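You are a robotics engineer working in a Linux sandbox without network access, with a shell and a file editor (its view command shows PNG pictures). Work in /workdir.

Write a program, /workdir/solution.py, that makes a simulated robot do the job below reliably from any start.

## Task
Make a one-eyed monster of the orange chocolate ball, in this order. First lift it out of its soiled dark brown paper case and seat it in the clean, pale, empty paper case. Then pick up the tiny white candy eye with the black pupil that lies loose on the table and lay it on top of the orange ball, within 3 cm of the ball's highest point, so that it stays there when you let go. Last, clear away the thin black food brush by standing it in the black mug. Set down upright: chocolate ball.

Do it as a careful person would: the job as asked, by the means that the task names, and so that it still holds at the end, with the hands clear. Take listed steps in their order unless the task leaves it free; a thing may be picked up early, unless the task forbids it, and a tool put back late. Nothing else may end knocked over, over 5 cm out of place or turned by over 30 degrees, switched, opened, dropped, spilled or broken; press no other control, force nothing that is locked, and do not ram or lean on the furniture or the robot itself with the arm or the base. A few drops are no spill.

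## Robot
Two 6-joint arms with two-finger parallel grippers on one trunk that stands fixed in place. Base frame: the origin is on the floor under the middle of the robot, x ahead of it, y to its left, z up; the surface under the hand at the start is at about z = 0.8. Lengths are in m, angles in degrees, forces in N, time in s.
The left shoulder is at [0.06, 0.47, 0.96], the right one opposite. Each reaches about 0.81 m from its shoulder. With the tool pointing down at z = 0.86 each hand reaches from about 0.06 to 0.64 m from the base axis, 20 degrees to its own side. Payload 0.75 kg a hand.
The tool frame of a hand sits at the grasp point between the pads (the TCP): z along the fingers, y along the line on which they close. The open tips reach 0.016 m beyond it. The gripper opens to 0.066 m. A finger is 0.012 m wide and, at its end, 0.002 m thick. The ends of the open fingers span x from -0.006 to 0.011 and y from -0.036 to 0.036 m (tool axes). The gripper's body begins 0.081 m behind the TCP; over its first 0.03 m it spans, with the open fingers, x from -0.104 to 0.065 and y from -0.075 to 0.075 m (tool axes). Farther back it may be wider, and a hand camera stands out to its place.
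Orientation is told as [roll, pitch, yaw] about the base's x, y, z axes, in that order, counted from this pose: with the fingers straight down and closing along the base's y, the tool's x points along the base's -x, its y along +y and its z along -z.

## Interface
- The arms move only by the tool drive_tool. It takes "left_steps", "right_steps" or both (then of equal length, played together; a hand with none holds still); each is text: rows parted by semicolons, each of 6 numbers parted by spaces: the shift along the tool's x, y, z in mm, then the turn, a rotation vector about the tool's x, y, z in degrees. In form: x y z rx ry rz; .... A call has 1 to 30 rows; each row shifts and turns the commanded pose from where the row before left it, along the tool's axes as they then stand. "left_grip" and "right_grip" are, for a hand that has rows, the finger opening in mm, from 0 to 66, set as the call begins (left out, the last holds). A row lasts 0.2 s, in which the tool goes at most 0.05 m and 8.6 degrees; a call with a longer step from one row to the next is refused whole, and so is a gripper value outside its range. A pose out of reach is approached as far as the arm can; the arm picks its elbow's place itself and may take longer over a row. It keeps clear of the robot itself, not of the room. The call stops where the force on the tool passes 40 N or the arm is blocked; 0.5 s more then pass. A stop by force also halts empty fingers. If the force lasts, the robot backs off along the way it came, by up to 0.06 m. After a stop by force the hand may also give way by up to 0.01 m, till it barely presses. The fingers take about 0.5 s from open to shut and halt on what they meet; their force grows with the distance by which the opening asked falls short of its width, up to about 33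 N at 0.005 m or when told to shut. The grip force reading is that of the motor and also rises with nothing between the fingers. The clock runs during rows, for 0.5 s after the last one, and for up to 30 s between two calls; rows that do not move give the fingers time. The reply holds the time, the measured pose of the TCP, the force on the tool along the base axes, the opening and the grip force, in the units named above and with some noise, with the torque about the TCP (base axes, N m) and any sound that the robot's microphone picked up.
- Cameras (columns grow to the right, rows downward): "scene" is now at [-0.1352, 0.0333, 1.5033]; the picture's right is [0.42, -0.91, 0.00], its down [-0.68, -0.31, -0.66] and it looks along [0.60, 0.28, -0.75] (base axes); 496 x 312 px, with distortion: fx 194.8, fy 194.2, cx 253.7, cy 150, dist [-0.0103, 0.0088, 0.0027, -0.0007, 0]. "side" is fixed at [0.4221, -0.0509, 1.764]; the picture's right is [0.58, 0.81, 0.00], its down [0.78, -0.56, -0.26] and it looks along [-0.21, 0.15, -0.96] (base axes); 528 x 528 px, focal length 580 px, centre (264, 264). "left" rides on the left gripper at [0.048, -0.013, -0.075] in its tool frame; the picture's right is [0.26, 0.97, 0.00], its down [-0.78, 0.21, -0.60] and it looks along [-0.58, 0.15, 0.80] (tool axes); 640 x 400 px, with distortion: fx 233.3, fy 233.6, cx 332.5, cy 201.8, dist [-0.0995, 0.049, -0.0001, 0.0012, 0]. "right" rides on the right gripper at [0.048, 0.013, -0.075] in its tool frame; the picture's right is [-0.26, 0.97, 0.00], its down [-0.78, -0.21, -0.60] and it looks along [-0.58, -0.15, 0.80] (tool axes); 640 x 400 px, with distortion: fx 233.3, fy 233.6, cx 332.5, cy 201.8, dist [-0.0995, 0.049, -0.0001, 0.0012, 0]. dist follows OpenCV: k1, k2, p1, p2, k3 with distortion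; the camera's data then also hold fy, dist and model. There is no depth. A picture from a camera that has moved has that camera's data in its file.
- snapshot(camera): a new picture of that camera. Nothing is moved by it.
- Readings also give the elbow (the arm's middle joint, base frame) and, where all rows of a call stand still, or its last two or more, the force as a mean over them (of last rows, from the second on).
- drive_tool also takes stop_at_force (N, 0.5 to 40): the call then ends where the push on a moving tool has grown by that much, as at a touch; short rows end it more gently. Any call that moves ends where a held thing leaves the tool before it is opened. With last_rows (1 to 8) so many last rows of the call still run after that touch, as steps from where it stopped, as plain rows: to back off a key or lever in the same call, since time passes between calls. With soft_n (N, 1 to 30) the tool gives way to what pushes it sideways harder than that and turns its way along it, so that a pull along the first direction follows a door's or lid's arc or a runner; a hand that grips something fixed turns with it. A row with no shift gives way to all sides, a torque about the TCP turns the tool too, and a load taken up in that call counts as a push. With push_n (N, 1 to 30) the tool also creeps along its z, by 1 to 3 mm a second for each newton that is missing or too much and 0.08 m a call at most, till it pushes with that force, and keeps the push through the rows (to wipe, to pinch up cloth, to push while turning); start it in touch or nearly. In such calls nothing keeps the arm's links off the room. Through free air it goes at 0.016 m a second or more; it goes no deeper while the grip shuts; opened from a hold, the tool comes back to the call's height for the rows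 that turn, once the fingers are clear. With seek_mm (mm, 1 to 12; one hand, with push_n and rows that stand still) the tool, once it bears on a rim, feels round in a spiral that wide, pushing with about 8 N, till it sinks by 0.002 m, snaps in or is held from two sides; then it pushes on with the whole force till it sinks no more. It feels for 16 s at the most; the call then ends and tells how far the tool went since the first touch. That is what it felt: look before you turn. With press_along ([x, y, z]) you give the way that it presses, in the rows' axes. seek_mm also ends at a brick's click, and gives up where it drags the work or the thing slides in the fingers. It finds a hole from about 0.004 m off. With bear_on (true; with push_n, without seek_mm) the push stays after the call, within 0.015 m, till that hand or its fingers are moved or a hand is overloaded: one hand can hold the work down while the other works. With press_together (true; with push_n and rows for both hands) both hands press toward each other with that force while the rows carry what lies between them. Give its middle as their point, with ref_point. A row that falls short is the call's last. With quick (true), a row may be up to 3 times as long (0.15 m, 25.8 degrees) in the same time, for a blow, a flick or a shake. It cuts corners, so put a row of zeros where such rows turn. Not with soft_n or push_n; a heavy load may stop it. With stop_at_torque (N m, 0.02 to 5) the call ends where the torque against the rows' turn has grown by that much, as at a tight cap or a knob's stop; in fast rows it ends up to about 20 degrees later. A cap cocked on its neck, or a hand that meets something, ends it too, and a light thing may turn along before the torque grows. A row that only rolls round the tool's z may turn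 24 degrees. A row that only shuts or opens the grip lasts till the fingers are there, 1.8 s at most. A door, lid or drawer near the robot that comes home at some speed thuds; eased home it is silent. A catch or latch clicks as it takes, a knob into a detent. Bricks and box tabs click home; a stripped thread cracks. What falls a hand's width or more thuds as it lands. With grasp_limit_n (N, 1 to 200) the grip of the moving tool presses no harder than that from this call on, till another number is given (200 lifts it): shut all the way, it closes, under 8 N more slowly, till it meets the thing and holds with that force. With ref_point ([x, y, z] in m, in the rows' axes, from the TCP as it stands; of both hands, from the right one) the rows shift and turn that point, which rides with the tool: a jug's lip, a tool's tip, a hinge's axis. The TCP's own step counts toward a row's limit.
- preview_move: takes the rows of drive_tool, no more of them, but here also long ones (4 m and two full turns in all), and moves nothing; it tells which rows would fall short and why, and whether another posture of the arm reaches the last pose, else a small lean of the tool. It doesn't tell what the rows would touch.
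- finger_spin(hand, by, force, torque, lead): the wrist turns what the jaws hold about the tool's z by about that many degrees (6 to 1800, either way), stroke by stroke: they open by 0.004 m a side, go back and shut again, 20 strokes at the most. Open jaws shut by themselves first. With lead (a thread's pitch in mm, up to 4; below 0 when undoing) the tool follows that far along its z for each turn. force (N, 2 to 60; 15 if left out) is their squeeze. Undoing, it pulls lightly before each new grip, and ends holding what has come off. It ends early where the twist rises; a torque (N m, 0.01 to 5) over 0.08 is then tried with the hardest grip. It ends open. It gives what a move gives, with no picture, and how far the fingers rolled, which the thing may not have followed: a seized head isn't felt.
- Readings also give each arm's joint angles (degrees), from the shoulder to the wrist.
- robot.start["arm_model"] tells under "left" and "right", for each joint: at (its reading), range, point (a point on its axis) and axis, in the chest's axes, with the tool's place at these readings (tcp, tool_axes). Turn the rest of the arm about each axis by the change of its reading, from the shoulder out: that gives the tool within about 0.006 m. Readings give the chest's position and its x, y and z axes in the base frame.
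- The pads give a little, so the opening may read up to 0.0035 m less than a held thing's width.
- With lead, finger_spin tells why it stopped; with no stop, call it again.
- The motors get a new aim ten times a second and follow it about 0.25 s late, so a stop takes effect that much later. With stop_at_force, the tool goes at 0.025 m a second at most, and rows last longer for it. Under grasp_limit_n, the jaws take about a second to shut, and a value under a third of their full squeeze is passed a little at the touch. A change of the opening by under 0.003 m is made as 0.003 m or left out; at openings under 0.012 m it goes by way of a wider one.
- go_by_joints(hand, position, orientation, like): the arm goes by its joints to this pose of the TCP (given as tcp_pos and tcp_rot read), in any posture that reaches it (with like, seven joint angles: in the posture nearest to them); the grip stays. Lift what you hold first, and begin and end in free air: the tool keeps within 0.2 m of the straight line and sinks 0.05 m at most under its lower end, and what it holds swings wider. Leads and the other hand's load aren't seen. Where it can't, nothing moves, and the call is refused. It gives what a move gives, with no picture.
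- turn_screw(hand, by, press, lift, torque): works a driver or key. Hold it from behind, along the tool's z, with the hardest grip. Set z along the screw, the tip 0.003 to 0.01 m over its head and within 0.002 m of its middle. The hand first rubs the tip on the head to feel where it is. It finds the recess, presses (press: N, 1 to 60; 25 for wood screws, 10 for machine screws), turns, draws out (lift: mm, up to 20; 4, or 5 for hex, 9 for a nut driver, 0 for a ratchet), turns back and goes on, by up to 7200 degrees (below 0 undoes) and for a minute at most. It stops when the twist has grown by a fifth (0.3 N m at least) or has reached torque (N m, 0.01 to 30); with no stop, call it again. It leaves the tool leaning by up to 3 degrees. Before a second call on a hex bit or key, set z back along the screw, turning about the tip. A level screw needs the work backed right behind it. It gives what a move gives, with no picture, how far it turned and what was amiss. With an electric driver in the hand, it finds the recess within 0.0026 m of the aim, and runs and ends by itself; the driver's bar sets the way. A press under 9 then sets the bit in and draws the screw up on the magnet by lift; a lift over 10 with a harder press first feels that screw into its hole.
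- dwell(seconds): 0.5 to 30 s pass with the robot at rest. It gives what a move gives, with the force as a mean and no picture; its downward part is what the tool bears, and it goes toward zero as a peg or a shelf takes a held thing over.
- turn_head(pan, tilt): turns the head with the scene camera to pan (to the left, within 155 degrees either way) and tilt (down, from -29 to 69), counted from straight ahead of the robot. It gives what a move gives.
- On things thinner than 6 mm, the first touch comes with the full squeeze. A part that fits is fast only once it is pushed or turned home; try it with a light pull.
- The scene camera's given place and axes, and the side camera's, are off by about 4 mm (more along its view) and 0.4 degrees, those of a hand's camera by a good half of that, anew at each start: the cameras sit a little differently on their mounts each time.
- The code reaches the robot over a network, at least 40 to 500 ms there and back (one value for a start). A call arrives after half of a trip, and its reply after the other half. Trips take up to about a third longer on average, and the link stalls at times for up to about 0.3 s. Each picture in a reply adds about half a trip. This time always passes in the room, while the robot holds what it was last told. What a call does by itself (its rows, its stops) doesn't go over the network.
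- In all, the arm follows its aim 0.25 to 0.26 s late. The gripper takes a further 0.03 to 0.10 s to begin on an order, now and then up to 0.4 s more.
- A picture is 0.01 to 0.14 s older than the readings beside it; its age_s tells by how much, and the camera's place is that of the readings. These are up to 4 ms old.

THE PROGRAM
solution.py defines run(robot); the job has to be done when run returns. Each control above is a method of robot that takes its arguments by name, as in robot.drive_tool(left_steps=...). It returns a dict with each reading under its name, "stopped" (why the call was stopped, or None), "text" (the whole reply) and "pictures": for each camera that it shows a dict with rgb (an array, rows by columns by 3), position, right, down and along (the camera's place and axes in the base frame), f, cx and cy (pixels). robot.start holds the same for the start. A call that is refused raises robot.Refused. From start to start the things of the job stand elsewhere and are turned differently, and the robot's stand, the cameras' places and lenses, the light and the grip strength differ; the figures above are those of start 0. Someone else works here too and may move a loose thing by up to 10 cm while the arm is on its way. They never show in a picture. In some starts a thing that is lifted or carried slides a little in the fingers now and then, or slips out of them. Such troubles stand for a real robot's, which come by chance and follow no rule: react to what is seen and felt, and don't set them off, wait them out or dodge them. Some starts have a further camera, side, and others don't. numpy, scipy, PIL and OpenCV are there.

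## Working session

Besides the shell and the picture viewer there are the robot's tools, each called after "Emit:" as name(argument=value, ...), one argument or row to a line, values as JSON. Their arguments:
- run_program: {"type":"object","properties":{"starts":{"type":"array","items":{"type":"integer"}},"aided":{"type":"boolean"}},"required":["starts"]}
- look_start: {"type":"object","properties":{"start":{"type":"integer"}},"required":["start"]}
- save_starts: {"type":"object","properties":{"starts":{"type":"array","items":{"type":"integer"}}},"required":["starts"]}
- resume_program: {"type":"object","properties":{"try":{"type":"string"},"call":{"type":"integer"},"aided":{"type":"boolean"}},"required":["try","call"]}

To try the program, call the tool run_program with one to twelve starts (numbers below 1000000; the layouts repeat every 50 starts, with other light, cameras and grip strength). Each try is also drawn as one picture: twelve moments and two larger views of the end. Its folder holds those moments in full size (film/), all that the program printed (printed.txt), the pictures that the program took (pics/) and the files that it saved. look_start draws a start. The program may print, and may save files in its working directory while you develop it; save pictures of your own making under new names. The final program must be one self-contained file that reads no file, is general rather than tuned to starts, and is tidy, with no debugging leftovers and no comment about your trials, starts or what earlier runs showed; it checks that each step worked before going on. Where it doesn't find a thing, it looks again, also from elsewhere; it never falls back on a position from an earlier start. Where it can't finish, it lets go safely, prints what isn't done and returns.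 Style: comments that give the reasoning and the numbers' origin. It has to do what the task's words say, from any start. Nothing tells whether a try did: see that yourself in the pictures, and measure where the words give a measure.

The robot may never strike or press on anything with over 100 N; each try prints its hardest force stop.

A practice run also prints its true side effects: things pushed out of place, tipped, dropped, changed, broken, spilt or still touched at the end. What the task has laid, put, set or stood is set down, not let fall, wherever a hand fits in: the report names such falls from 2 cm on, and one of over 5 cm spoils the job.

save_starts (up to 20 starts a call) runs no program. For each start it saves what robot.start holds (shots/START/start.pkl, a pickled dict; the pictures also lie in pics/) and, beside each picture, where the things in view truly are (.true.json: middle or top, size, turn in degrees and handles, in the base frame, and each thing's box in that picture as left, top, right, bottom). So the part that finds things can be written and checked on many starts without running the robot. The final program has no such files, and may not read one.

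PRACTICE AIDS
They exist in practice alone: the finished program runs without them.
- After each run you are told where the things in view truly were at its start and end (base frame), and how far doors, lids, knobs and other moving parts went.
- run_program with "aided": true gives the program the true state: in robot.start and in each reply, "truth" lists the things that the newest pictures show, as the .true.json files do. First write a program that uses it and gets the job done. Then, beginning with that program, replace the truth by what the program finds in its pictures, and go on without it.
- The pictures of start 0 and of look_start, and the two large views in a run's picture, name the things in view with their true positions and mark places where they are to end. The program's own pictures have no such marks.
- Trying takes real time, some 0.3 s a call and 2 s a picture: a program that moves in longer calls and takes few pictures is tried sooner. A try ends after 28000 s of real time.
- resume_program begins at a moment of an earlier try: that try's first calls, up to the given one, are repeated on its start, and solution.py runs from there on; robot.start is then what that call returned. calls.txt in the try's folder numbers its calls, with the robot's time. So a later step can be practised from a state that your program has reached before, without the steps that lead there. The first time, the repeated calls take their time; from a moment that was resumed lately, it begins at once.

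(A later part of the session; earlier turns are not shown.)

Emit:
run_program(
  starts=[37,38,39,0,8,13,73,80,51,52],
  aided=true,
)

```text
start 37: the program ran to its end; ended at 227 s after 135 calls; force stops 0; side effects: none; picture: runs/027_start37/film.png
truly, at the start (base frame, m): chocolate bomb middle [0.43, -0.04, 0.833], turned -90.0 degrees; paper case middle [0.417, 0.065, 0.814], turned 156.0 degrees; candy eye middle [0.262, 0.007, 0.802], turned -105.0 degrees; food brush middle [0.267, 0.141, 0.803], turned -66.0 degrees; mug middle [0.414, 0.206, 0.847], turned 166.0 degrees; soiled paper case middle [0.43, -0.04, 0.814], turned -90.0 degrees; left eye of the bomb middle [0.655, 0.11, 0.866], turned -79.0 degrees; chocolate bomb with eyes middle [0.661, 0.103, 0.833], turned -90.0 degrees; paper case of the bomb with eyes middle [0.662, 0.1, 0.815], turned -70.0 degrees; skeleton hand ornament middle [0.648, 0.268, 0.821], turned -90.0 degrees
truly, at the end (base frame, m): chocolate bomb middle [0.419, 0.064, 0.833], turned -64.0 degrees; paper case middle [0.417, 0.065, 0.814], turned 156.0 degrees; candy eye middle [0.422, 0.064, 0.867], turned -87.0 degrees; food brush middle [0.422, 0.183, 0.875], turned 66.0 degrees; mug middle [0.414, 0.206, 0.847], turned 166.0 degrees; round piping nozzle middle [0.522, -0.344, 0.814], turned -4.0 degrees; round-tip piping bag middle [0.519, -0.438, 0.82]; grass piping nozzle middle [0.601, -0.344, 0.814], turned -177.0 degrees; grass-tip piping bag middle [0.602, -0.438, 0.821]; remote off button middle [0.566, 0.62, 0.815], slid to -0.0 (shut 0.0, open 0.002); candle remote middle [0.58, 0.62, 0.807], turned -90.0 degrees; left table drawer middle [0.471, 0.42, 0.683], slid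 to 0.0 (shut 0.0, open 0.36); soiled paper case middle [0.43, -0.04, 0.814], turned -90.0 degrees; remote on button middle [0.601, 0.62, 0.815], slid to -0.0 (shut 0.0, open 0.002); right table drawer middle [0.471, -0.22, 0.683], slid to 0.0 (shut 0.0, open 0.36)
truly, parts that move: right table drawer slides from 0 (shut) to 360 (open) mm: 0 at the start, 0 to 0 on the way, 0 at the end; remote off button slides from 0 (shut) to 2 (open) mm: -0 at the start, -0 to -0 on the way, -0 at the end; left table drawer slides from 0 (shut) to 360 (open) mm: 0 at the start, 0 to 0 on the way, 0 at the end; remote on button slides from 0 (shut) to 2 (open) mm: -0 at the start, -0 to -0 on the way, -0 at the end
134 All done.

start 38: the program ran to its end; ended at 282 s after 143 calls; force stops 0; side effects: none; picture: runs/027_start38/film.png
truly, at the start (base frame, m): chocolate bomb middle [0.43, -0.09, 0.833], turned -90.0 degrees; paper case middle [0.41, 0.101, 0.814], turned 177.0 degrees; candy eye middle [0.284, -0.026, 0.802], turned -134.0 degrees; food brush middle [0.295, 0.188, 0.803], turned 21.0 degrees; mug middle [0.43, 0.218, 0.847], turned 90.0 degrees; soiled paper case middle [0.43, -0.09, 0.814], turned -90.0 degrees; skeleton hand ornament middle [0.648, 0.218, 0.821], turned -90.0 degrees; chocolate bomb with eyes middle [0.661, 0.053, 0.833], turned -90.0 degrees
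truly, at the end (base frame, m): chocolate bomb middle [0.411, 0.097, 0.833], turned -56.0 degrees; paper case middle [0.411, 0.1, 0.814], turned 178.0 degrees; candy eye middle [0.411, 0.097, 0.867], turned -120.0 degrees; food brush middle [0.439, 0.181, 0.874], turned 116.0 degrees; mug middle [0.43, 0.218, 0.847], turned 90.0 degrees; round piping nozzle middle [0.522, -0.394, 0.814], turned -4.0 degrees; round-tip piping bag middle [0.519, -0.488, 0.82]; soiled paper case middle [0.43, -0.09, 0.814], turned -90.0 degrees; remote off button middle [0.566, 0.57, 0.815], slid to -0.0 (shut 0.0, open 0.002); grass piping nozzle middle [0.601, -0.394, 0.814], turned -177.0 degrees; candle remote middle [0.58, 0.57, 0.807], turned -90.0 degrees; grass-tip piping bag middle [0.602, -0.488, 0.821]; remote on button middle [0.601, 0.57, 0.815], slid to -0.0 (shut 0.0, open 0.002); right table drawer middle [0.471, -0.27, 0.683], slid to 0.0 (shut 0.0, open 0.36); left table drawer middle [0.471, 0.37, 0.683], slid to 0.0 (shut 0.0, open 0.36); sponge middle [0.545, 0.72, 0.816]
truly, parts that move: right table drawer slides from 0 (shut) to 360 (open) mm: 0 at the start, 0 to 0 on the way, 0 at the end; remote off button slides from 0 (shut) to 2 (open) mm: -0 at the start, -0 to -0 on the way, -0 at the end; remote on button slides from 0 (shut) to 2 (open) mm: -0 at the start, -0 to -0 on the way, -0 at the end; left table drawer slides from 0 (shut) to 360 (open) mm: 0 at the start, 0 to 0 on the way, 0 at the end; string lights switch slides from -12 (shut) to 0 (open) mm: -0 at the start, -0 to -0 on the way, -0 at the end
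142 All done.

start 39: the program ran to its end; ended at 242 s after 137 calls; force stops 0; side effects: none; picture: runs/027_start39/film.png
truly, at the start (base frame, m): chocolate bomb middle [0.43, -0.09, 0.833], turned -90.0 degrees; paper case middle [0.416, 0.072, 0.814], turned -168.0 degrees; candy eye middle [0.324, 0.035, 0.802], turned -14.0 degrees; food brush middle [0.284, 0.093, 0.803], turned 98.0 degrees; mug middle [0.381, 0.316, 0.847], turned 166.0 degrees; soiled paper case middle [0.43, -0.09, 0.814], turned -90.0 degrees; left eye of the bomb middle [0.655, 0.06, 0.866], turned -79.0 degrees; right eye of the bomb middle [0.663, 0.043, 0.866], turned -116.0 degrees; skeleton hand ornament middle [0.648, 0.218, 0.821], turned -90.0 degrees; chocolate bomb with eyes middle [0.661, 0.053, 0.833], turned -90.0 degrees
truly, at the end (base frame, m): chocolate bomb middle [0.417, 0.074, 0.833], turned -78.0 degrees; paper case middle [0.416, 0.072, 0.814], turned -167.0 degrees; candy eye middle [0.42, 0.07, 0.867], turned -13.0 degrees; food brush middle [0.414, 0.299, 0.874], turned 139.0 degrees; mug middle [0.381, 0.316, 0.847], turned 166.0 degrees; round piping nozzle middle [0.522, -0.394, 0.814], turned -4.0 degrees; round-tip piping bag middle [0.519, -0.488, 0.82]; soiled paper case middle [0.43, -0.09, 0.814], turned -90.0 degrees; grass piping nozzle middle [0.601, -0.394, 0.814], turned -177.0 degrees; candle remote middle [0.58, 0.57, 0.807], turned -90.0 degrees; grass-tip piping bag middle [0.602, -0.488, 0.821]; left table drawer middle [0.471, 0.37, 0.683], slid to 0.0 (shut 0.0, open 0.36); right table drawer middle [0.471, -0.27, 0.683], slid to 0.0 (shut 0.0, open 0.36); sponge middle [0.545, 0.72, 0.816]
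truly, parts that move: right table drawer slides from 0 (shut) to 360 (open) mm: 0 at the start, 0 to 0 on the way, 0 at the end; left table drawer slides from 0 (shut) to 360 (open) mm: 0 at the start, 0 to 0 on the way, 0 at the end; remote off button slides from 0 (shut) to 2 (open) mm: -0 at the start, -0 to -0 on the way, -0 at the end; remote on button slides from 0 (shut) to 2 (open) mm: -0 at the start, -0 to -0 on the way, -0 at the end; string lights switch slides from -12 (shut) to 0 (open) mm: -0 at the start, -0 to -0 on the way, -0 at the end
136 All done.

start 0: the program ran to its end; ended at 301 s after 147 calls; force stops 0; side effects: bomb tipped; spare case was pushed out of place; spare case is still touched; picture: runs/027_start0/film.png
truly, at the start (base frame, m): chocolate bomb middle [0.43, -0.09, 0.833], turned -90.0 degrees; paper case middle [0.421, 0.115, 0.814], turned 43.0 degrees; candy eye middle [0.28, 0.016, 0.802], turned 102.0 degrees; food brush middle [0.287, 0.038, 0.803], turned -180.0 degrees; mug middle [0.373, 0.266, 0.847], turned 5.0 degrees; soiled paper case middle [0.43, -0.09, 0.814], turned -90.0 degrees; skeleton hand ornament middle [0.648, 0.218, 0.821], turned -90.0 degrees; left eye of the bomb middle [0.655, 0.06, 0.866], turned -79.0 degrees; right eye of the bomb middle [0.663, 0.043, 0.866], turned -116.0 degrees; left table drawer middle [0.471, 0.37, 0.683], slid to 0.0 (shut 0.0, open 0.36); chocolate bomb with eyes middle [0.661, 0.053, 0.833], turned -90.0 degrees
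truly, at the end (base frame, m): chocolate bomb middle [0.292, 0.452, 1.056], turned -39.0 degrees; paper case middle [0.278, 0.453, 1.042], turned 58.0 degrees; candy eye middle [0.28, 0.016, 0.802], turned 102.0 degrees; food brush middle [0.287, 0.038, 0.803], turned -180.0 degrees; mug middle [0.373, 0.266, 0.847], turned 5.0 degrees; round piping nozzle middle [0.522, -0.394, 0.814], turned -4.0 degrees; round-tip piping bag middle [0.519, -0.488, 0.82]; soiled paper case middle [0.43, -0.09, 0.814], turned -90.0 degrees; grass piping nozzle middle [0.601, -0.394, 0.814], turned -177.0 degrees; candle remote middle [0.58, 0.57, 0.807], turned -90.0 degrees; grass-tip piping bag middle [0.602, -0.488, 0.821]; right table drawer middle [0.471, -0.27, 0.683], slid to 0.0 (shut 0.0, open 0.36); left table drawer middle [0.471, 0.37, 0.683], slid to 0.0 (shut 0.0, open 0.36); sponge middle [0.545, 0.72, 0.816]
truly, parts that move: left table drawer slides from 0 (shut) to 360 (open) mm: 0 at the start, 0 to 0 on the way, 0 at the end; right table drawer slides from 0 (shut) to 360 (open) mm: 0 at the start, 0 to 0 on the way, 0 at the end; remote off button slides from 0 (shut) to 2 (open) mm: -0 at the start, -0 to -0 on the way, -0 at the end; remote on button slides from 0 (shut) to 2 (open) mm: -0 at the start, -0 to -0 on the way, -0 at the end; string lights switch slides from -12 (shut) to 0 (open) mm: -0 at the start, -0 to -0 on the way, -0 at the end
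 67 Trouble: the ball isn't where it was
143 Giving up: the ball is nowhere to be seen
146 Not done: seating the ball in the clean case; laying the eye on the ball; standing the brush in the mug

start 8: the program ran to its end; ended at 517 s after 242 calls; force stops 0; side effects: candy eye on the floor; picture: runs/027_start8/film.png
truly, at the start (base frame, m): chocolate bomb middle [0.43, -0.14, 0.833], turned -90.0 degrees; paper case middle [0.397, -0.017, 0.814], turned -96.0 degrees; candy eye middle [0.299, -0.144, 0.802], turned 12.0 degrees; food brush middle [0.287, -0.022, 0.803], turned -106.0 degrees; mug middle [0.403, 0.171, 0.847], turned -98.0 degrees; soiled paper case middle [0.43, -0.14, 0.814], turned -90.0 degrees; round piping nozzle middle [0.522, -0.444, 0.814], turned -4.0 degrees; short flameless candle middle [0.698, -0.238, 0.875], turned -50.0 degrees; right table drawer middle [0.471, -0.32, 0.683], slid to 0.0 (shut 0.0, open 0.36); grass piping nozzle middle [0.601, -0.444, 0.814], turned -177.0 degrees; round-tip piping bag middle [0.519, -0.538, 0.82]; right eye of the bomb middle [0.663, -0.007, 0.866], turned -116.0 degrees; left eye of the bomb middle [0.655, 0.01, 0.866], turned -79.0 degrees
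truly, at the end (base frame, m): chocolate bomb middle [0.413, -0.008, 0.833], turned -81.0 degrees; paper case middle [0.415, -0.006, 0.814], turned -100.0 degrees; candy eye middle [0.044, 0.63, 0.002], turned 94.0 degrees; food brush middle [0.287, -0.022, 0.803], turned -106.0 degrees; mug middle [0.403, 0.171, 0.847], turned -98.0 degrees; soiled paper case middle [0.436, -0.164, 0.814], turned -103.0 degrees; round piping nozzle middle [0.522, -0.444, 0.814], turned -4.0 degrees; remote off button middle [0.566, 0.52, 0.815], slid to -0.0 (shut 0.0, open 0.002); round-tip piping bag middle [0.519, -0.538, 0.82]; candle remote middle [0.58, 0.52, 0.807], turned -90.0 degrees; remote on button middle [0.601, 0.52, 0.815], slid to -0.0 (shut 0.0, open 0.002); grass piping nozzle middle [0.601, -0.444, 0.814], turned -177.0 degrees; sponge middle [0.545, 0.67, 0.816]; right table drawer middle [0.471, -0.32, 0.683], slid to 0.0 (shut 0.0, open 0.36); grass-tip piping bag middle [0.602, -0.538, 0.821]; left table drawer middle [0.471, 0.32, 0.683], slid to 0.0 (shut 0.0, open 0.36)
truly, parts that move: right table drawer slides from 0 (shut) to 360 (open) mm: 0 at the start, 0 to 0 on the way, 0 at the end; remote on button slides from 0 (shut) to 2 (open) mm: -0 at the start, -0 to -0 on the way, -0 at the end; left table drawer slides from 0 (shut) to 360 (open) mm: 0 at the start, 0 to 0 on the way, 0 at the end; remote off button slides from 0 (shut) to 2 (open) mm: -0 at the start, -0 to -0 on the way, -0 at the end; dial turns from 0 (shut) to 355 (open) degrees: 0 at the start, 0 to 0 on the way, 0 at the end; string lights switch slides from -12 (shut) to 0 (open) mm: -0 at the start, -0 to -0 on the way, -0 at the end
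 89 Trouble: the right arm was stopped: stopped in row 6 (right hand): the held thing left the tool; the commanded pose is now the measured one
119 Trouble: the right arm was stopped: stopped in row 11 (right hand): the held thing left the tool; the commanded pose is now the measured one
238 Giving up: the eye is nowhere to be seen
241 Not done: laying the eye on the ball; standing the brush in the mug

start 13: the program ran to its end; ended at 225 s after 124 calls; force stops 0; side effects: none; picture: runs/027_start13/film.png
truly, at the start (base frame, m): chocolate bomb middle [0.48, -0.09, 0.833], turned -90.0 degrees; paper case middle [0.476, 0.03, 0.814], turned -179.0 degrees; candy eye middle [0.303, -0.085, 0.802], turned 169.0 degrees; food brush middle [0.334, 0.063, 0.803], turned -120.0 degrees; mug middle [0.467, 0.153, 0.847], turned 66.0 degrees; soiled paper case middle [0.48, -0.09, 0.814], turned -90.0 degrees; round-tip piping bag middle [0.569, -0.488, 0.82]; teaspoon middle [0.63, -0.67, 0.807], turned 0.0 degrees
truly, at the end (base frame, m): chocolate bomb middle [0.479, 0.031, 0.833], turned -82.0 degrees; paper case middle [0.476, 0.03, 0.814], turned -179.0 degrees; candy eye middle [0.476, 0.033, 0.867], turned -172.0 degrees; food brush middle [0.467, 0.127, 0.869], turned -55.0 degrees; mug middle [0.467, 0.153, 0.847], turned 66.0 degrees; round piping nozzle middle [0.572, -0.394, 0.814], turned -4.0 degrees; round-tip piping bag middle [0.569, -0.488, 0.82]; soiled paper case middle [0.48, -0.09, 0.814], turned -90.0 degrees; grass piping nozzle middle [0.651, -0.394, 0.814], turned -177.0 degrees; candle remote middle [0.63, 0.57, 0.807], turned -90.0 degrees; right table drawer middle [0.521, -0.27, 0.683], slid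 to 0.0 (shut 0.0, open 0.36)
truly, parts that move: right table drawer slides from 0 (shut) to 360 (open) mm: 0 at the start, 0 to 0 on the way, 0 at the end; left table drawer slides from 0 (shut) to 360 (open) mm: 0 at the start, 0 to 0 on the way, 0 at the end; remote off button slides from 0 (shut) to 2 (open) mm: -0 at the start, -0 to -0 on the way, -0 at the end; remote on button slides from 0 (shut) to 2 (open) mm: -0 at the start, -0 to -0 on the way, -0 at the end; string lights switch slides from -12 (shut) to 0 (open) mm: -0 at the start, -0 to -0 on the way, -0 at the end
123 All done.

start 73: the program ran to its end; ended at 250 s after 136 calls; force stops 0; side effects: none; picture: runs/027_start73/film.png
truly, at the start (base frame, m): chocolate bomb middle [0.48, -0.04, 0.833], turned -90.0 degrees; paper case middle [0.49, 0.082, 0.814], turned 10.0 degrees; candy eye middle [0.405, -0.106, 0.802], turned 117.0 degrees; food brush middle [0.364, 0.17, 0.803], turned -17.0 degrees; mug middle [0.445, 0.294, 0.847], turned 96.0 degrees; soiled paper case middle [0.48, -0.04, 0.814], turned -90.0 degrees
truly, at the end (base frame, m): chocolate bomb middle [0.493, 0.083, 0.833], turned -81.0 degrees; paper case middle [0.491, 0.083, 0.814], turned 11.0 degrees; candy eye middle [0.494, 0.084, 0.867], turned 135.0 degrees; food brush middle [0.452, 0.296, 0.874], turned -107.0 degrees; mug middle [0.445, 0.294, 0.847], turned 96.0 degrees; round piping nozzle middle [0.572, -0.344, 0.814], turned -4.0 degrees; round-tip piping bag middle [0.569, -0.438, 0.82]; grass piping nozzle middle [0.651, -0.344, 0.814], turned -177.0 degrees; remote off button middle [0.616, 0.62, 0.815], slid to -0.0 (shut 0.0, open 0.002); grass-tip piping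 bag middle [0.652, -0.438, 0.821]; left table drawer middle [0.521, 0.42, 0.683], slid to 0.0 (shut 0.0, open 0.36); soiled paper case middle [0.48, -0.04, 0.814], turned -90.0 degrees
truly, parts that move: remote off button slides from 0 (shut) to 2 (open) mm: -0 at the start, -0 to -0 on the way, -0 at the end; left table drawer slides from 0 (shut) to 360 (open) mm: 0 at the start, 0 to 0 on the way, 0 at the end; right table drawer slides from 0 (shut) to 360 (open) mm: 0 at the start, 0 to 0 on the way, 0 at the end; remote on button slides from 0 (shut) to 2 (open) mm: -0 at the start, -0 to -0 on the way, -0 at the end
135 All done.

start 80: the program ran to its end; ended at 238 s after 138 calls; force stops 0; side effects: none; picture: runs/027_start80/film.png
truly, at the start (base frame, m): chocolate bomb middle [0.43, -0.09, 0.833], turned -90.0 degrees; paper case middle [0.401, 0.09, 0.814], turned -148.0 degrees; candy eye middle [0.284, -0.066, 0.802], turned 5.0 degrees; food brush middle [0.277, 0.038, 0.803], turned -56.0 degrees; mug middle [0.304, 0.211, 0.847], turned 168.0 degrees; soiled paper case middle [0.43, -0.09, 0.814], turned -90.0 degrees
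truly, at the end (base frame, m): chocolate bomb middle [0.404, 0.09, 0.833], turned -77.0 degrees; paper case middle [0.401, 0.09, 0.814], turned -148.0 degrees; candy eye middle [0.406, 0.087, 0.867], turned 30.0 degrees; food brush middle [0.33, 0.225, 0.874], turned -119.0 degrees; mug middle [0.304, 0.211, 0.847], turned 168.0 degrees; round piping nozzle middle [0.522, -0.394, 0.814], turned -4.0 degrees; round-tip piping bag middle [0.519, -0.488, 0.82]; soiled paper case middle [0.43, -0.09, 0.814], turned -90.0 degrees; grass piping nozzle middle [0.601, -0.394, 0.814], turned -177.0 degrees; candle remote middle [0.58, 0.57, 0.807], turned -90.0 degrees; grass-tip piping bag middle [0.602, -0.488, 0.821]; left table drawer middle [0.471, 0.37, 0.683], slid to 0.0 (shut 0.0, open 0.36); right table drawer middle [0.471, -0.27, 0.683], slid to 0.0 (shut 0.0, open 0.36); sponge middle [0.545, 0.72, 0.816]
truly, parts that move: right table drawer slides from 0 (shut) to 360 (open) mm: 0 at the start, 0 to 0 on the way, 0 at the end; left table drawer slides from 0 (shut) to 360 (open) mm: 0 at the start, 0 to 0 on the way, 0 at the end; remote on button slides from 0 (shut) to 2 (open) mm: -0 at the start, -0 to -0 on the way, -0 at the end; remote off button slides from 0 (shut) to 2 (open) mm: -0 at the start, -0 to -0 on the way, -0 at the end; string lights switch slides from -12 (shut) to 0 (open) mm: -0 at the start, -0 to -0 on the way, -0 at the end
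 95 Trouble: the left arm was stopped: stopped in row 4 (left hand): the held thing left the tool; the commanded pose is now the measured one
137 All done.

start 51: the program ran to its end; ended at 336 s after 188 calls; force stops 0; side effects: none; picture: runs/027_start51/film.png
truly, at the start (base frame, m): chocolate bomb middle [0.48, -0.09, 0.833], turned -90.0 degrees; paper case middle [0.458, 0.07, 0.814], turned -174.0 degrees; candy eye middle [0.445, -0.008, 0.802], turned -169.0 degrees; food brush middle [0.322, 0.027, 0.803], turned -125.0 degrees; mug middle [0.464, 0.215, 0.847], turned 43.0 degrees; soiled paper case middle [0.48, -0.09, 0.814], turned -90.0 degrees
truly, at the end (base frame, m): chocolate bomb middle [0.46, 0.07, 0.833], turned -79.0 degrees; paper case middle [0.458, 0.07, 0.814], turned -174.0 degrees; candy eye middle [0.459, 0.072, 0.867], turned 152.0 degrees; food brush middle [0.462, 0.186, 0.874], turned 128.0 degrees; mug middle [0.464, 0.215, 0.847], turned 43.0 degrees; round piping nozzle middle [0.572, -0.394, 0.814], turned -4.0 degrees; round-tip piping bag middle [0.569, -0.488, 0.82]; soiled paper case middle [0.48, -0.09, 0.814], turned -90.0 degrees; candle remote middle [0.63, 0.57, 0.807], turned -90.0 degrees; grass piping nozzle middle [0.651, -0.394, 0.814], turned -177.0 degrees; right table drawer middle [0.521, -0.27, 0.683], slid to 0.0 (shut 0.0, open 0.36); left table drawer middle [0.521, 0.37, 0.683], slid to 0.0 (shut 0.0, open 0.36)
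truly, parts that move: right table drawer slides from 0 (shut) to 360 (open) mm: 0 at the start, 0 to 0 on the way, 0 at the end; left table drawer slides from 0 (shut) to 360 (open) mm: 0 at the start, 0 to 0 on the way, 0 at the end; remote off button slides from 0 (shut) to 2 (open) mm: -0 at the start, -0 to -0 on the way, -0 at the end; remote on button slides from 0 (shut) to 2 (open) mm: -0 at the start, -0 to -0 on the way, -0 at the end; string lights switch slides from -12 (shut) to 0 (open) mm: -0 at the start, -0 to -0 on the way, -0 at the end
102 Trouble: the left arm was stopped: stopped in row 3 (left hand): the held thing left the tool; the commanded pose is now the measured one
187 All done.

start 52: the program ran to its end; ended at 326 s after 157 calls; force stops 0; side effects: none; picture: runs/027_start52/film.png
truly, at the start (base frame, m): chocolate bomb middle [0.48, -0.09, 0.833], turned -90.0 degrees; paper case middle [0.472, 0.062, 0.814], turned 48.0 degrees; candy eye middle [0.359, -0.075, 0.802], turned 108.0 degrees; food brush middle [0.388, 0.076, 0.803], turned -91.0 degrees; mug middle [0.443, 0.227, 0.847], turned -153.0 degrees; soiled paper case middle [0.48, -0.09, 0.814], turned -90.0 degrees; round-tip piping bag middle [0.569, -0.488, 0.82]; teaspoon middle [0.63, -0.67, 0.807], turned 0.0 degrees
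truly, at the end (base frame, m): chocolate bomb middle [0.477, 0.064, 0.833], turned -69.0 degrees; paper case middle [0.474, 0.062, 0.814], turned 48.0 degrees; candy eye middle [0.478, 0.062, 0.867], turned 127.0 degrees; food brush middle [0.474, 0.247, 0.874], turned -133.0 degrees; mug middle [0.443, 0.227, 0.847], turned -153.0 degrees; round piping nozzle middle [0.572, -0.394, 0.814], turned -4.0 degrees; round-tip piping bag middle [0.569, -0.488, 0.82]; soiled paper case middle [0.48, -0.09, 0.814], turned -90.0 degrees; remote off button middle [0.616, 0.57, 0.815], slid to -0.0 (shut 0.0, open 0.002); grass piping nozzle middle [0.651, -0.394, 0.814], turned -177.0 degrees; candle remote middle [0.63, 0.57, 0.807], turned -90.0 degrees; remote on button middle [0.651, 0.57, 0.815], slid to -0.0 (shut 0.0, open 0.002); right table drawer middle [0.521, -0.27, 0.683], slid to 0.0 (shut 0.0, open 0.36)
truly, parts that move: right table drawer slides from 0 (shut) to 360 (open) mm: 0 at the start, 0 to 0 on the way, 0 at the end; remote off button slides from 0 (shut) to 2 (open) mm: -0 at the start, -0 to -0 on the way, -0 at the end; remote on button slides from 0 (shut) to 2 (open) mm: -0 at the start, -0 to -0 on the way, -0 at the end; left table drawer slides from 0 (shut) to 360 (open) mm: 0 at the start, 0 to 0 on the way, 0 at the end; string lights switch slides from -12 (shut) to 0 (open) mm: -0 at the start, -0 to -0 on the way, -0 at the end
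156 All done.
```

```bash
cd /workdir && cat src/h_work.py
```

```text
# ---------------------------------------------------------------- moving, looking and holding

# Fingertip poses of the left hand (x, y, z, yaw, lean in degrees) from which its camera covers
# its half of the zone; the right hand's are mirrored. They differ enough to tell the joints'
# errors apart, and keep 65 mm above the mug, since the arm isn't calibrated yet.
SURVEY = [(0.30, 0.35, 1.00, 0, -12), (0.28, 0.15, 0.99, -20, -15), (0.35, 0.15, 1.00, 5, -6),
          (0.41, 0.21, 0.98, -20, 0), (0.42, 0.13, 0.97, -50, 25), (0.36, 0.27, 0.96, 10, 25),
          (0.46, 0.35, 0.97, -65, 5)]
PARK = (0.30, 0.45, 1.05, 0, 0)
MIRROR_Y = 0.05     # the middle of the things

SIGHT = unit(np.array([-0.12, 0, 0.99]))    # from a hand's camera through the band that its fingers leave free

FINDERS = {"mug": find_mugs, "ball": find_balls, "clean case": find_cases, "eye": find_eyes,
           "brush": find_brushes}

# What a hand holds, and the pose and the openings (held, in m, and open, in mm) of its grasp.
Hold = collections.namedtuple("Hold", "arm name place tip tool width mm")


def agreed(sights):
    """Of (score, place, view), the group on one spot with the highest sum, the clearest last.

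    What merely looks like a thing from one side isn't seen there from the others.
    """
    groups = [[sight for sight in sights if apart(middle_of(sight[1]), middle_of(place)) < MOVED]
              for _, place, _ in sights]
    group = max(groups, key=lambda group: sum(sight[0] for sight in group), default=[])
    return sorted(group, key=lambda sight: sight[0])


def posture(arm, x, y, z, yaw, lean):
    return arm.joints(np.array([x, MIRROR_Y + arm.sign * (y - MIRROR_Y), z]),
                      attitude(np.radians(arm.sign * yaw), np.radians(lean)))


def parked(arm):
    return np.abs(posture(arm, *PARK) - arm.q).max() < np.radians(5)


class Worker:
    """Both arms and the head, with what they know of the room."""

    def __init__(self, robot):
        self.robot, self.room, self.hold = robot, Room(), None
        self.surveyed = self.troubled = False
        self.arms = [Arm(robot, "right"), Arm(robot, "left")]
        self.head_shift = np.zeros(3)       # the head camera's true place less its stated one

    # ------------------------------------------------------------ getting about

    def travel(self, arm, goal):
        """Go by the joints, 35 mm a row, with the arm raised at the shoulder no more than needed."""
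        points = np.vstack([hand_points(arm.opening), arm.load])

        def gap(q):
            return self.room.clearance(*arm.pose(q), points)

        if gap(goal) < -0.005:
            raise Trouble("there is no room for the %s hand" % arm.side)
        # Off the table, and out of a case or the mug, the only way is up.
        lift = [arm.q]
        for floor in (TABLE + 0.018, TABLE + 0.06, SAFE_Z):
            while len(lift) < 16 and (gap(lift[-1]) < 0 or arm.pose(lift[-1])[0][2] < floor):
                lift.append(arm.upward(0.01 * len(lift))[-1])
            start = lift[-1]
            enough = min(0.02, gap(start), gap(goal)) - 0.002
            # A load is kept low, so that a slip is a short fall; else the way leads over anything.
            lowest = min(arm.pose(start)[0][2], arm.pose(goal)[0][2]) if self.hold else SAFE_Z
            for height in np.arange(lowest, 1.2, 0.012):
                marks = np.array([start] + [arm.raised(q, height) for q in np.linspace(start, goal, 7)] + [goal])
                gone = np.r_[0, np.cumsum(np.abs(np.diff(marks, axis=0) * LEVERS).max(1))]
                stops = np.linspace(0, gone[-1], int(gone[-1] / 0.035) + 2)[1:]
                path = np.column_stack([np.interp(stops, gone, joint) for joint in marks.T])
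                if all(arm.leeway(q) > -np.radians(3.5) and gap(q) >= enough for q in path):
                    return arm.follow(lift[1:] + list(path))
        raise Trouble("the %s arm finds no free way" % arm.side)

    def park(self, arm):
        if not parked(arm):
            self.travel(arm, posture(arm, *PARK))

    def hands_are_clear(self):
        return not self.hold and all(map(parked, self.arms))

    def hover(self, arm, tip, tool):
        """Bring one hand to a pose in free air, with the other out of its way."""
        self.park(self.arms[arm is self.arms[0]])
        goal = arm.joints(tip, tool)
        if goal is None:
            raise Trouble("the %s arm doesn't reach" % arm.side)
        self.travel(arm, goal)

    # ------------------------------------------------------------ looking

    def survey(self):
        """Calibrate on a round of pictures of the table, and find the things in them."""
        room, views = self.room, []
        for arm in self.arms:
            arm.jump(posture(arm, *PARK))
        for arm in self.arms:
            own = []
            for pose in SURVEY:
                self.travel(arm, posture(arm, *pose))
                own.append(arm.look())
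            self.park(arm)
            calibrate_mount(arm, own)
            views += own
        calibrate_joints(self.arms, views)
        self.robot.turn_head(pan=5, tilt=52)
        head = self.head_view()
        room.front, room.seat = table_front(head), "soiled case"
        for name in FINDERS:
            room.lost[name] = np.array([0.36, MIRROR_Y, TABLE])
            for _, place, view in agreed([(*sight, view) for view in views for sight in self.find(name, view)]):
                self.note(name, place, view)
            print("# found", name, 1000 * room.at.get(name, UP).ravel())  # DEV
        room.knots = [place for view in views for _, place in find_blots(view)]
        shifts = [room.at[name] - place for name in ("ball", "clean case", "mug") if name in room.at
                  for _, place in self.find(name, head, around(room.at[name], 0.03))[:1]]
        self.head_shift = np.median(shifts, 0) * [1, 1, 0] if shifts else np.zeros(3)
        self.surveyed = True
        print("# head", 1000 * np.array(shifts).ravel(), room.front)  # DEV

    def find(self, name, view, zone=ZONE):
        """A finder's sights, less those beyond the table's edge and those on other things."""
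        others = {"mug": (), "clean case": ("mug", "soiled case"),
                  "eye": ("mug", "ball") + CASES}.get(name, ("mug",))
        return [(score, place) for score, place in FINDERS[name](view, zone)
                if middle_of(place)[0] > self.room.front - 0.012
                and not self.room.covers(middle_of(place), view, others)]

    def note(self, name, place, view):
        self.room.note(name, place)
        if name == "mug":
            self.room.handle &= handle_places(place, view)

    def head_view(self):
        view = View(self.robot.snapshot(camera="scene")["pictures"]["scene"])
        view.place += self.head_shift
        for arm in self.arms:
            arm.mask_links(view)
        return view

    def sight(self, name, view):
        """Where a view shows a thing that may have been moved by 10 cm, or None."""
        before = self.room.at[name]
        places = [place for _, place in self.find(name, view, around(middle_of(before), 0.14))]
        if name in ("eye", "clean case") and not places:
            places = [place for _, place in FINDERS[name](view, around(before, MOVED), wary=False)]
        if name == "brush" and not places and any(      # with neither end in sight it can't be traced
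                brush_nearby(view, first + BRUSH_GRIP * unit(last - first), unit(last - first)) is not None
                for first, last in (before, before[::-1])):
            places = [before]
        print("# sight", name, [1000 * (place - before).ravel() for place in places])  # DEV
        # A part of the brush doesn't always tell which end is which.
        either_way = places + [place[::-1] for place in places if name == "brush"]
        return ([place for place in either_way if apart(place, before) < MOVED] + places + [None])[0]

    def measure(self, name, view):
        """Note where a view shows a thing that should be in it. If it has moved, plans are void."""
        before, place = self.room.at[name], self.sight(name, view)
        if place is None:
            raise self.room.lose(name)
        self.note(name, place, view)
        if apart(place, before) > MOVED:
            raise Trouble("the %s has moved" % name)
        return place

    def watch_mug(self):
        """The mug is tall enough to be in a hand's way, so the head checks on it where it can."""
        view, mug = self.head_view(), self.room.at["mug"]
        place, contrast = self.sight("mug", view), mug_contrast(view, mug)
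        print("# mug contrast", contrast)  # DEV
        # In place its foot has a contrast of 0.7 or more, 40 mm off one of 0.5 or less.
        if contrast < 0.55 or (place is not None and 2 * MOVED < apart(place, mug) and not contrast > 0.7):
            self.room.note("mug", mug if place is None else place)
            raise self.room.lose("mug")

    def view_of(self, spot, distance=0.25, yaw=None):
        """A picture with a spot in the band that the fingers leave free, 7 degrees off their line.

        It is taken from about that yaw, else from the side of a shoulder; None if no hand can.
        """
        options = []
        for arm, lean, turn in itertools.product([self.hold.arm] if self.hold else self.arms,
                                                 (10, 25, 40), (0, -30, 30)):
            facing = arm.bearing(spot) if yaw is None else np.radians(yaw)
            tool = attitude(facing + np.radians(turn), np.radians(lean))
            tip = spot - tool @ (distance * SIGHT + arm.lens_place)
            merit = self.room.merit(arm, [(tip, tool)], np.vstack([hand_points(0.066), arm.load]))
            options.append((merit - lean / 100 - abs(turn) / 500 - apart(tip, arm.pose()[0]) / 3,
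                            arm, tip, tool))
        merit, arm, tip, tool = best(options)
        if merit < -5:
            return None
        self.hover(arm, tip, tool)
        return arm.look()

    def views_of(self, spot, distance):
        """Pictures of a spot from several sides, each taken only when it is asked for."""
        return filter(None, (self.view_of(spot, distance, yaw) for yaw in (None, 0, 110, -110)))

    def scan(self, hint):
        """Pictures of a place, and then outward from it over all of the zone."""
        yield from self.views_of(hint, 0.22)
        # The free band covers 0.12 by 0.3 m of the table; each place comes into several pictures.
        spots = level_grid(np.add(ZONE, [0.04, 0, 0.06, 0]), hint[2], 0.08)[:, ::2].reshape(-1, 3)
        yield from filter(None, map(self.view_of, sorted(spots, key=lambda spot: apart(spot, hint))))

    def search(self, name):
        for view in self.scan(at_height(self.room.lost[name], MUG_Z if name == "mug" else TABLE)):
            for score, place in self.find(name, view):
                print("# search", name, score, 1000 * place.ravel())  # DEV
                return self.note(name, place, view)
        raise Missing("the %s is nowhere to be seen" % name)

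    # ------------------------------------------------------------ holding

    def pick_up(self, arm, name, newtons, widths, load):
        """Shut the open jaws on a thing; load is its outline, from the tips in tool axes."""
        mm = arm.mm
        arm.grip(0, newtons)
        print("# grip", name, arm.opening, arm.squeeze)  # DEV
        if not widths[0] < arm.opening < widths[1]:
            arm.grip(mm)
            arm.rise(0.045)
            raise self.room.lose(name)
        self.hold = Hold(arm, name, self.room.at.pop(name), *arm.pose(), arm.opening, mm)
        arm.load = load

    def still_held(self):
        return self.hold.arm.opening > 0.6 * self.hold.width

    def check_hold(self):
        if not self.still_held():
            raise Trouble("the %s has slipped out" % self.hold.name)

    def let_go(self, place):
        """Open the jaws, note where the thing should now be, and draw the hand back."""
        hold, arm = self.hold, self.hold.arm
        if hold.name == "ball" and place is not None:
            # At full depth the fingers would jam in the case as they open.
            arm.lower(arm.pose()[0] + 0.003 * UP, arm.pose()[1], past=0)
        for _ in range(3):
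            arm.grip(hold.mm)
            if arm.opening > hold.mm / 1000 - 0.0018:
                break
            # Higher up there is more room. The gripper may also have left out a change of under
            # 3 mm; a firmer grip makes the change larger.
            arm.grip(0, BALL_SQUEEZE + 8)
            arm.rise(0.004)
        else:
            raise Trouble("the fingers don't open")
        self.hold, arm.load = None, np.empty((0, 3))
        if place is not None:
            self.room.note(hold.name, place)
        arm.rise(0.045)

    def put_back(self):
        """Set the held thing down where it was taken, or next to there if that place is taken."""
        hold, arm = self.hold, self.hold.arm
        points = np.vstack([hand_points(hold.mm / 1000), arm.load])
        points = points[(hold.tip + points @ hold.tool.T)[:, 2] > TABLE + 0.012]
        own = [name for name in self.room.on_spot(hold.place) if "case" in name and hold.name == "ball"]
        for shift in np.vstack([np.zeros(3), 0.05 * circle(8), 0.09 * circle(12)]):
            tip = hold.tip + shift
            poses = [(tip, hold.tool), (tip + 0.045 * UP, hold.tool)]
            on_table = np.min(hold.place[..., 0]) + shift[0] > self.room.front + 0.02 * shift.any()
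            if on_table and self.room.merit(arm, poses, points, () if shift.any() else own) > -5:
                break
        if apart(arm.pose()[0], tip) > 0.005:
            # Up first: the load may be down in a case that is no longer counted on.
            arm.rise(max(tip[2] + 0.045 - arm.pose()[0][2], 0))
            self.hover(arm, tip + 0.045 * UP, hold.tool)
        self.check_hold()
        arm.lower(tip + 0.004 * UP, hold.tool, 0.016)    # it may have slid down in the fingers
        self.let_go(hold.place + shift)

    def recover(self):
        """After trouble: put back what is held, and get both hands clear."""
        if self.hold:
            arm = self.hold.arm
            arm.send([arm.aim] * 3)     # time for the jaws to shut if they are empty
            if self.still_held():
                self.put_back()
            else:
                name, tip = self.hold.name, arm.pose()[0]
                # The hand has gone on by some 50 mm since the thing fell.
                back = self.hold.tip - tip
                self.room.lost[name] = tip + back * 0.05 / max(np.linalg.norm(back), 0.05)
                if name == "ball":
                    self.room.foot, self.room.upright = -UP, False
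                self.let_go(None)
        for arm in self.arms:
            if arm.pose()[0][2] < TABLE + 0.04:
                arm.rise(0.045)
            self.park(arm)
            arm.jump(posture(arm, *PARK))
```

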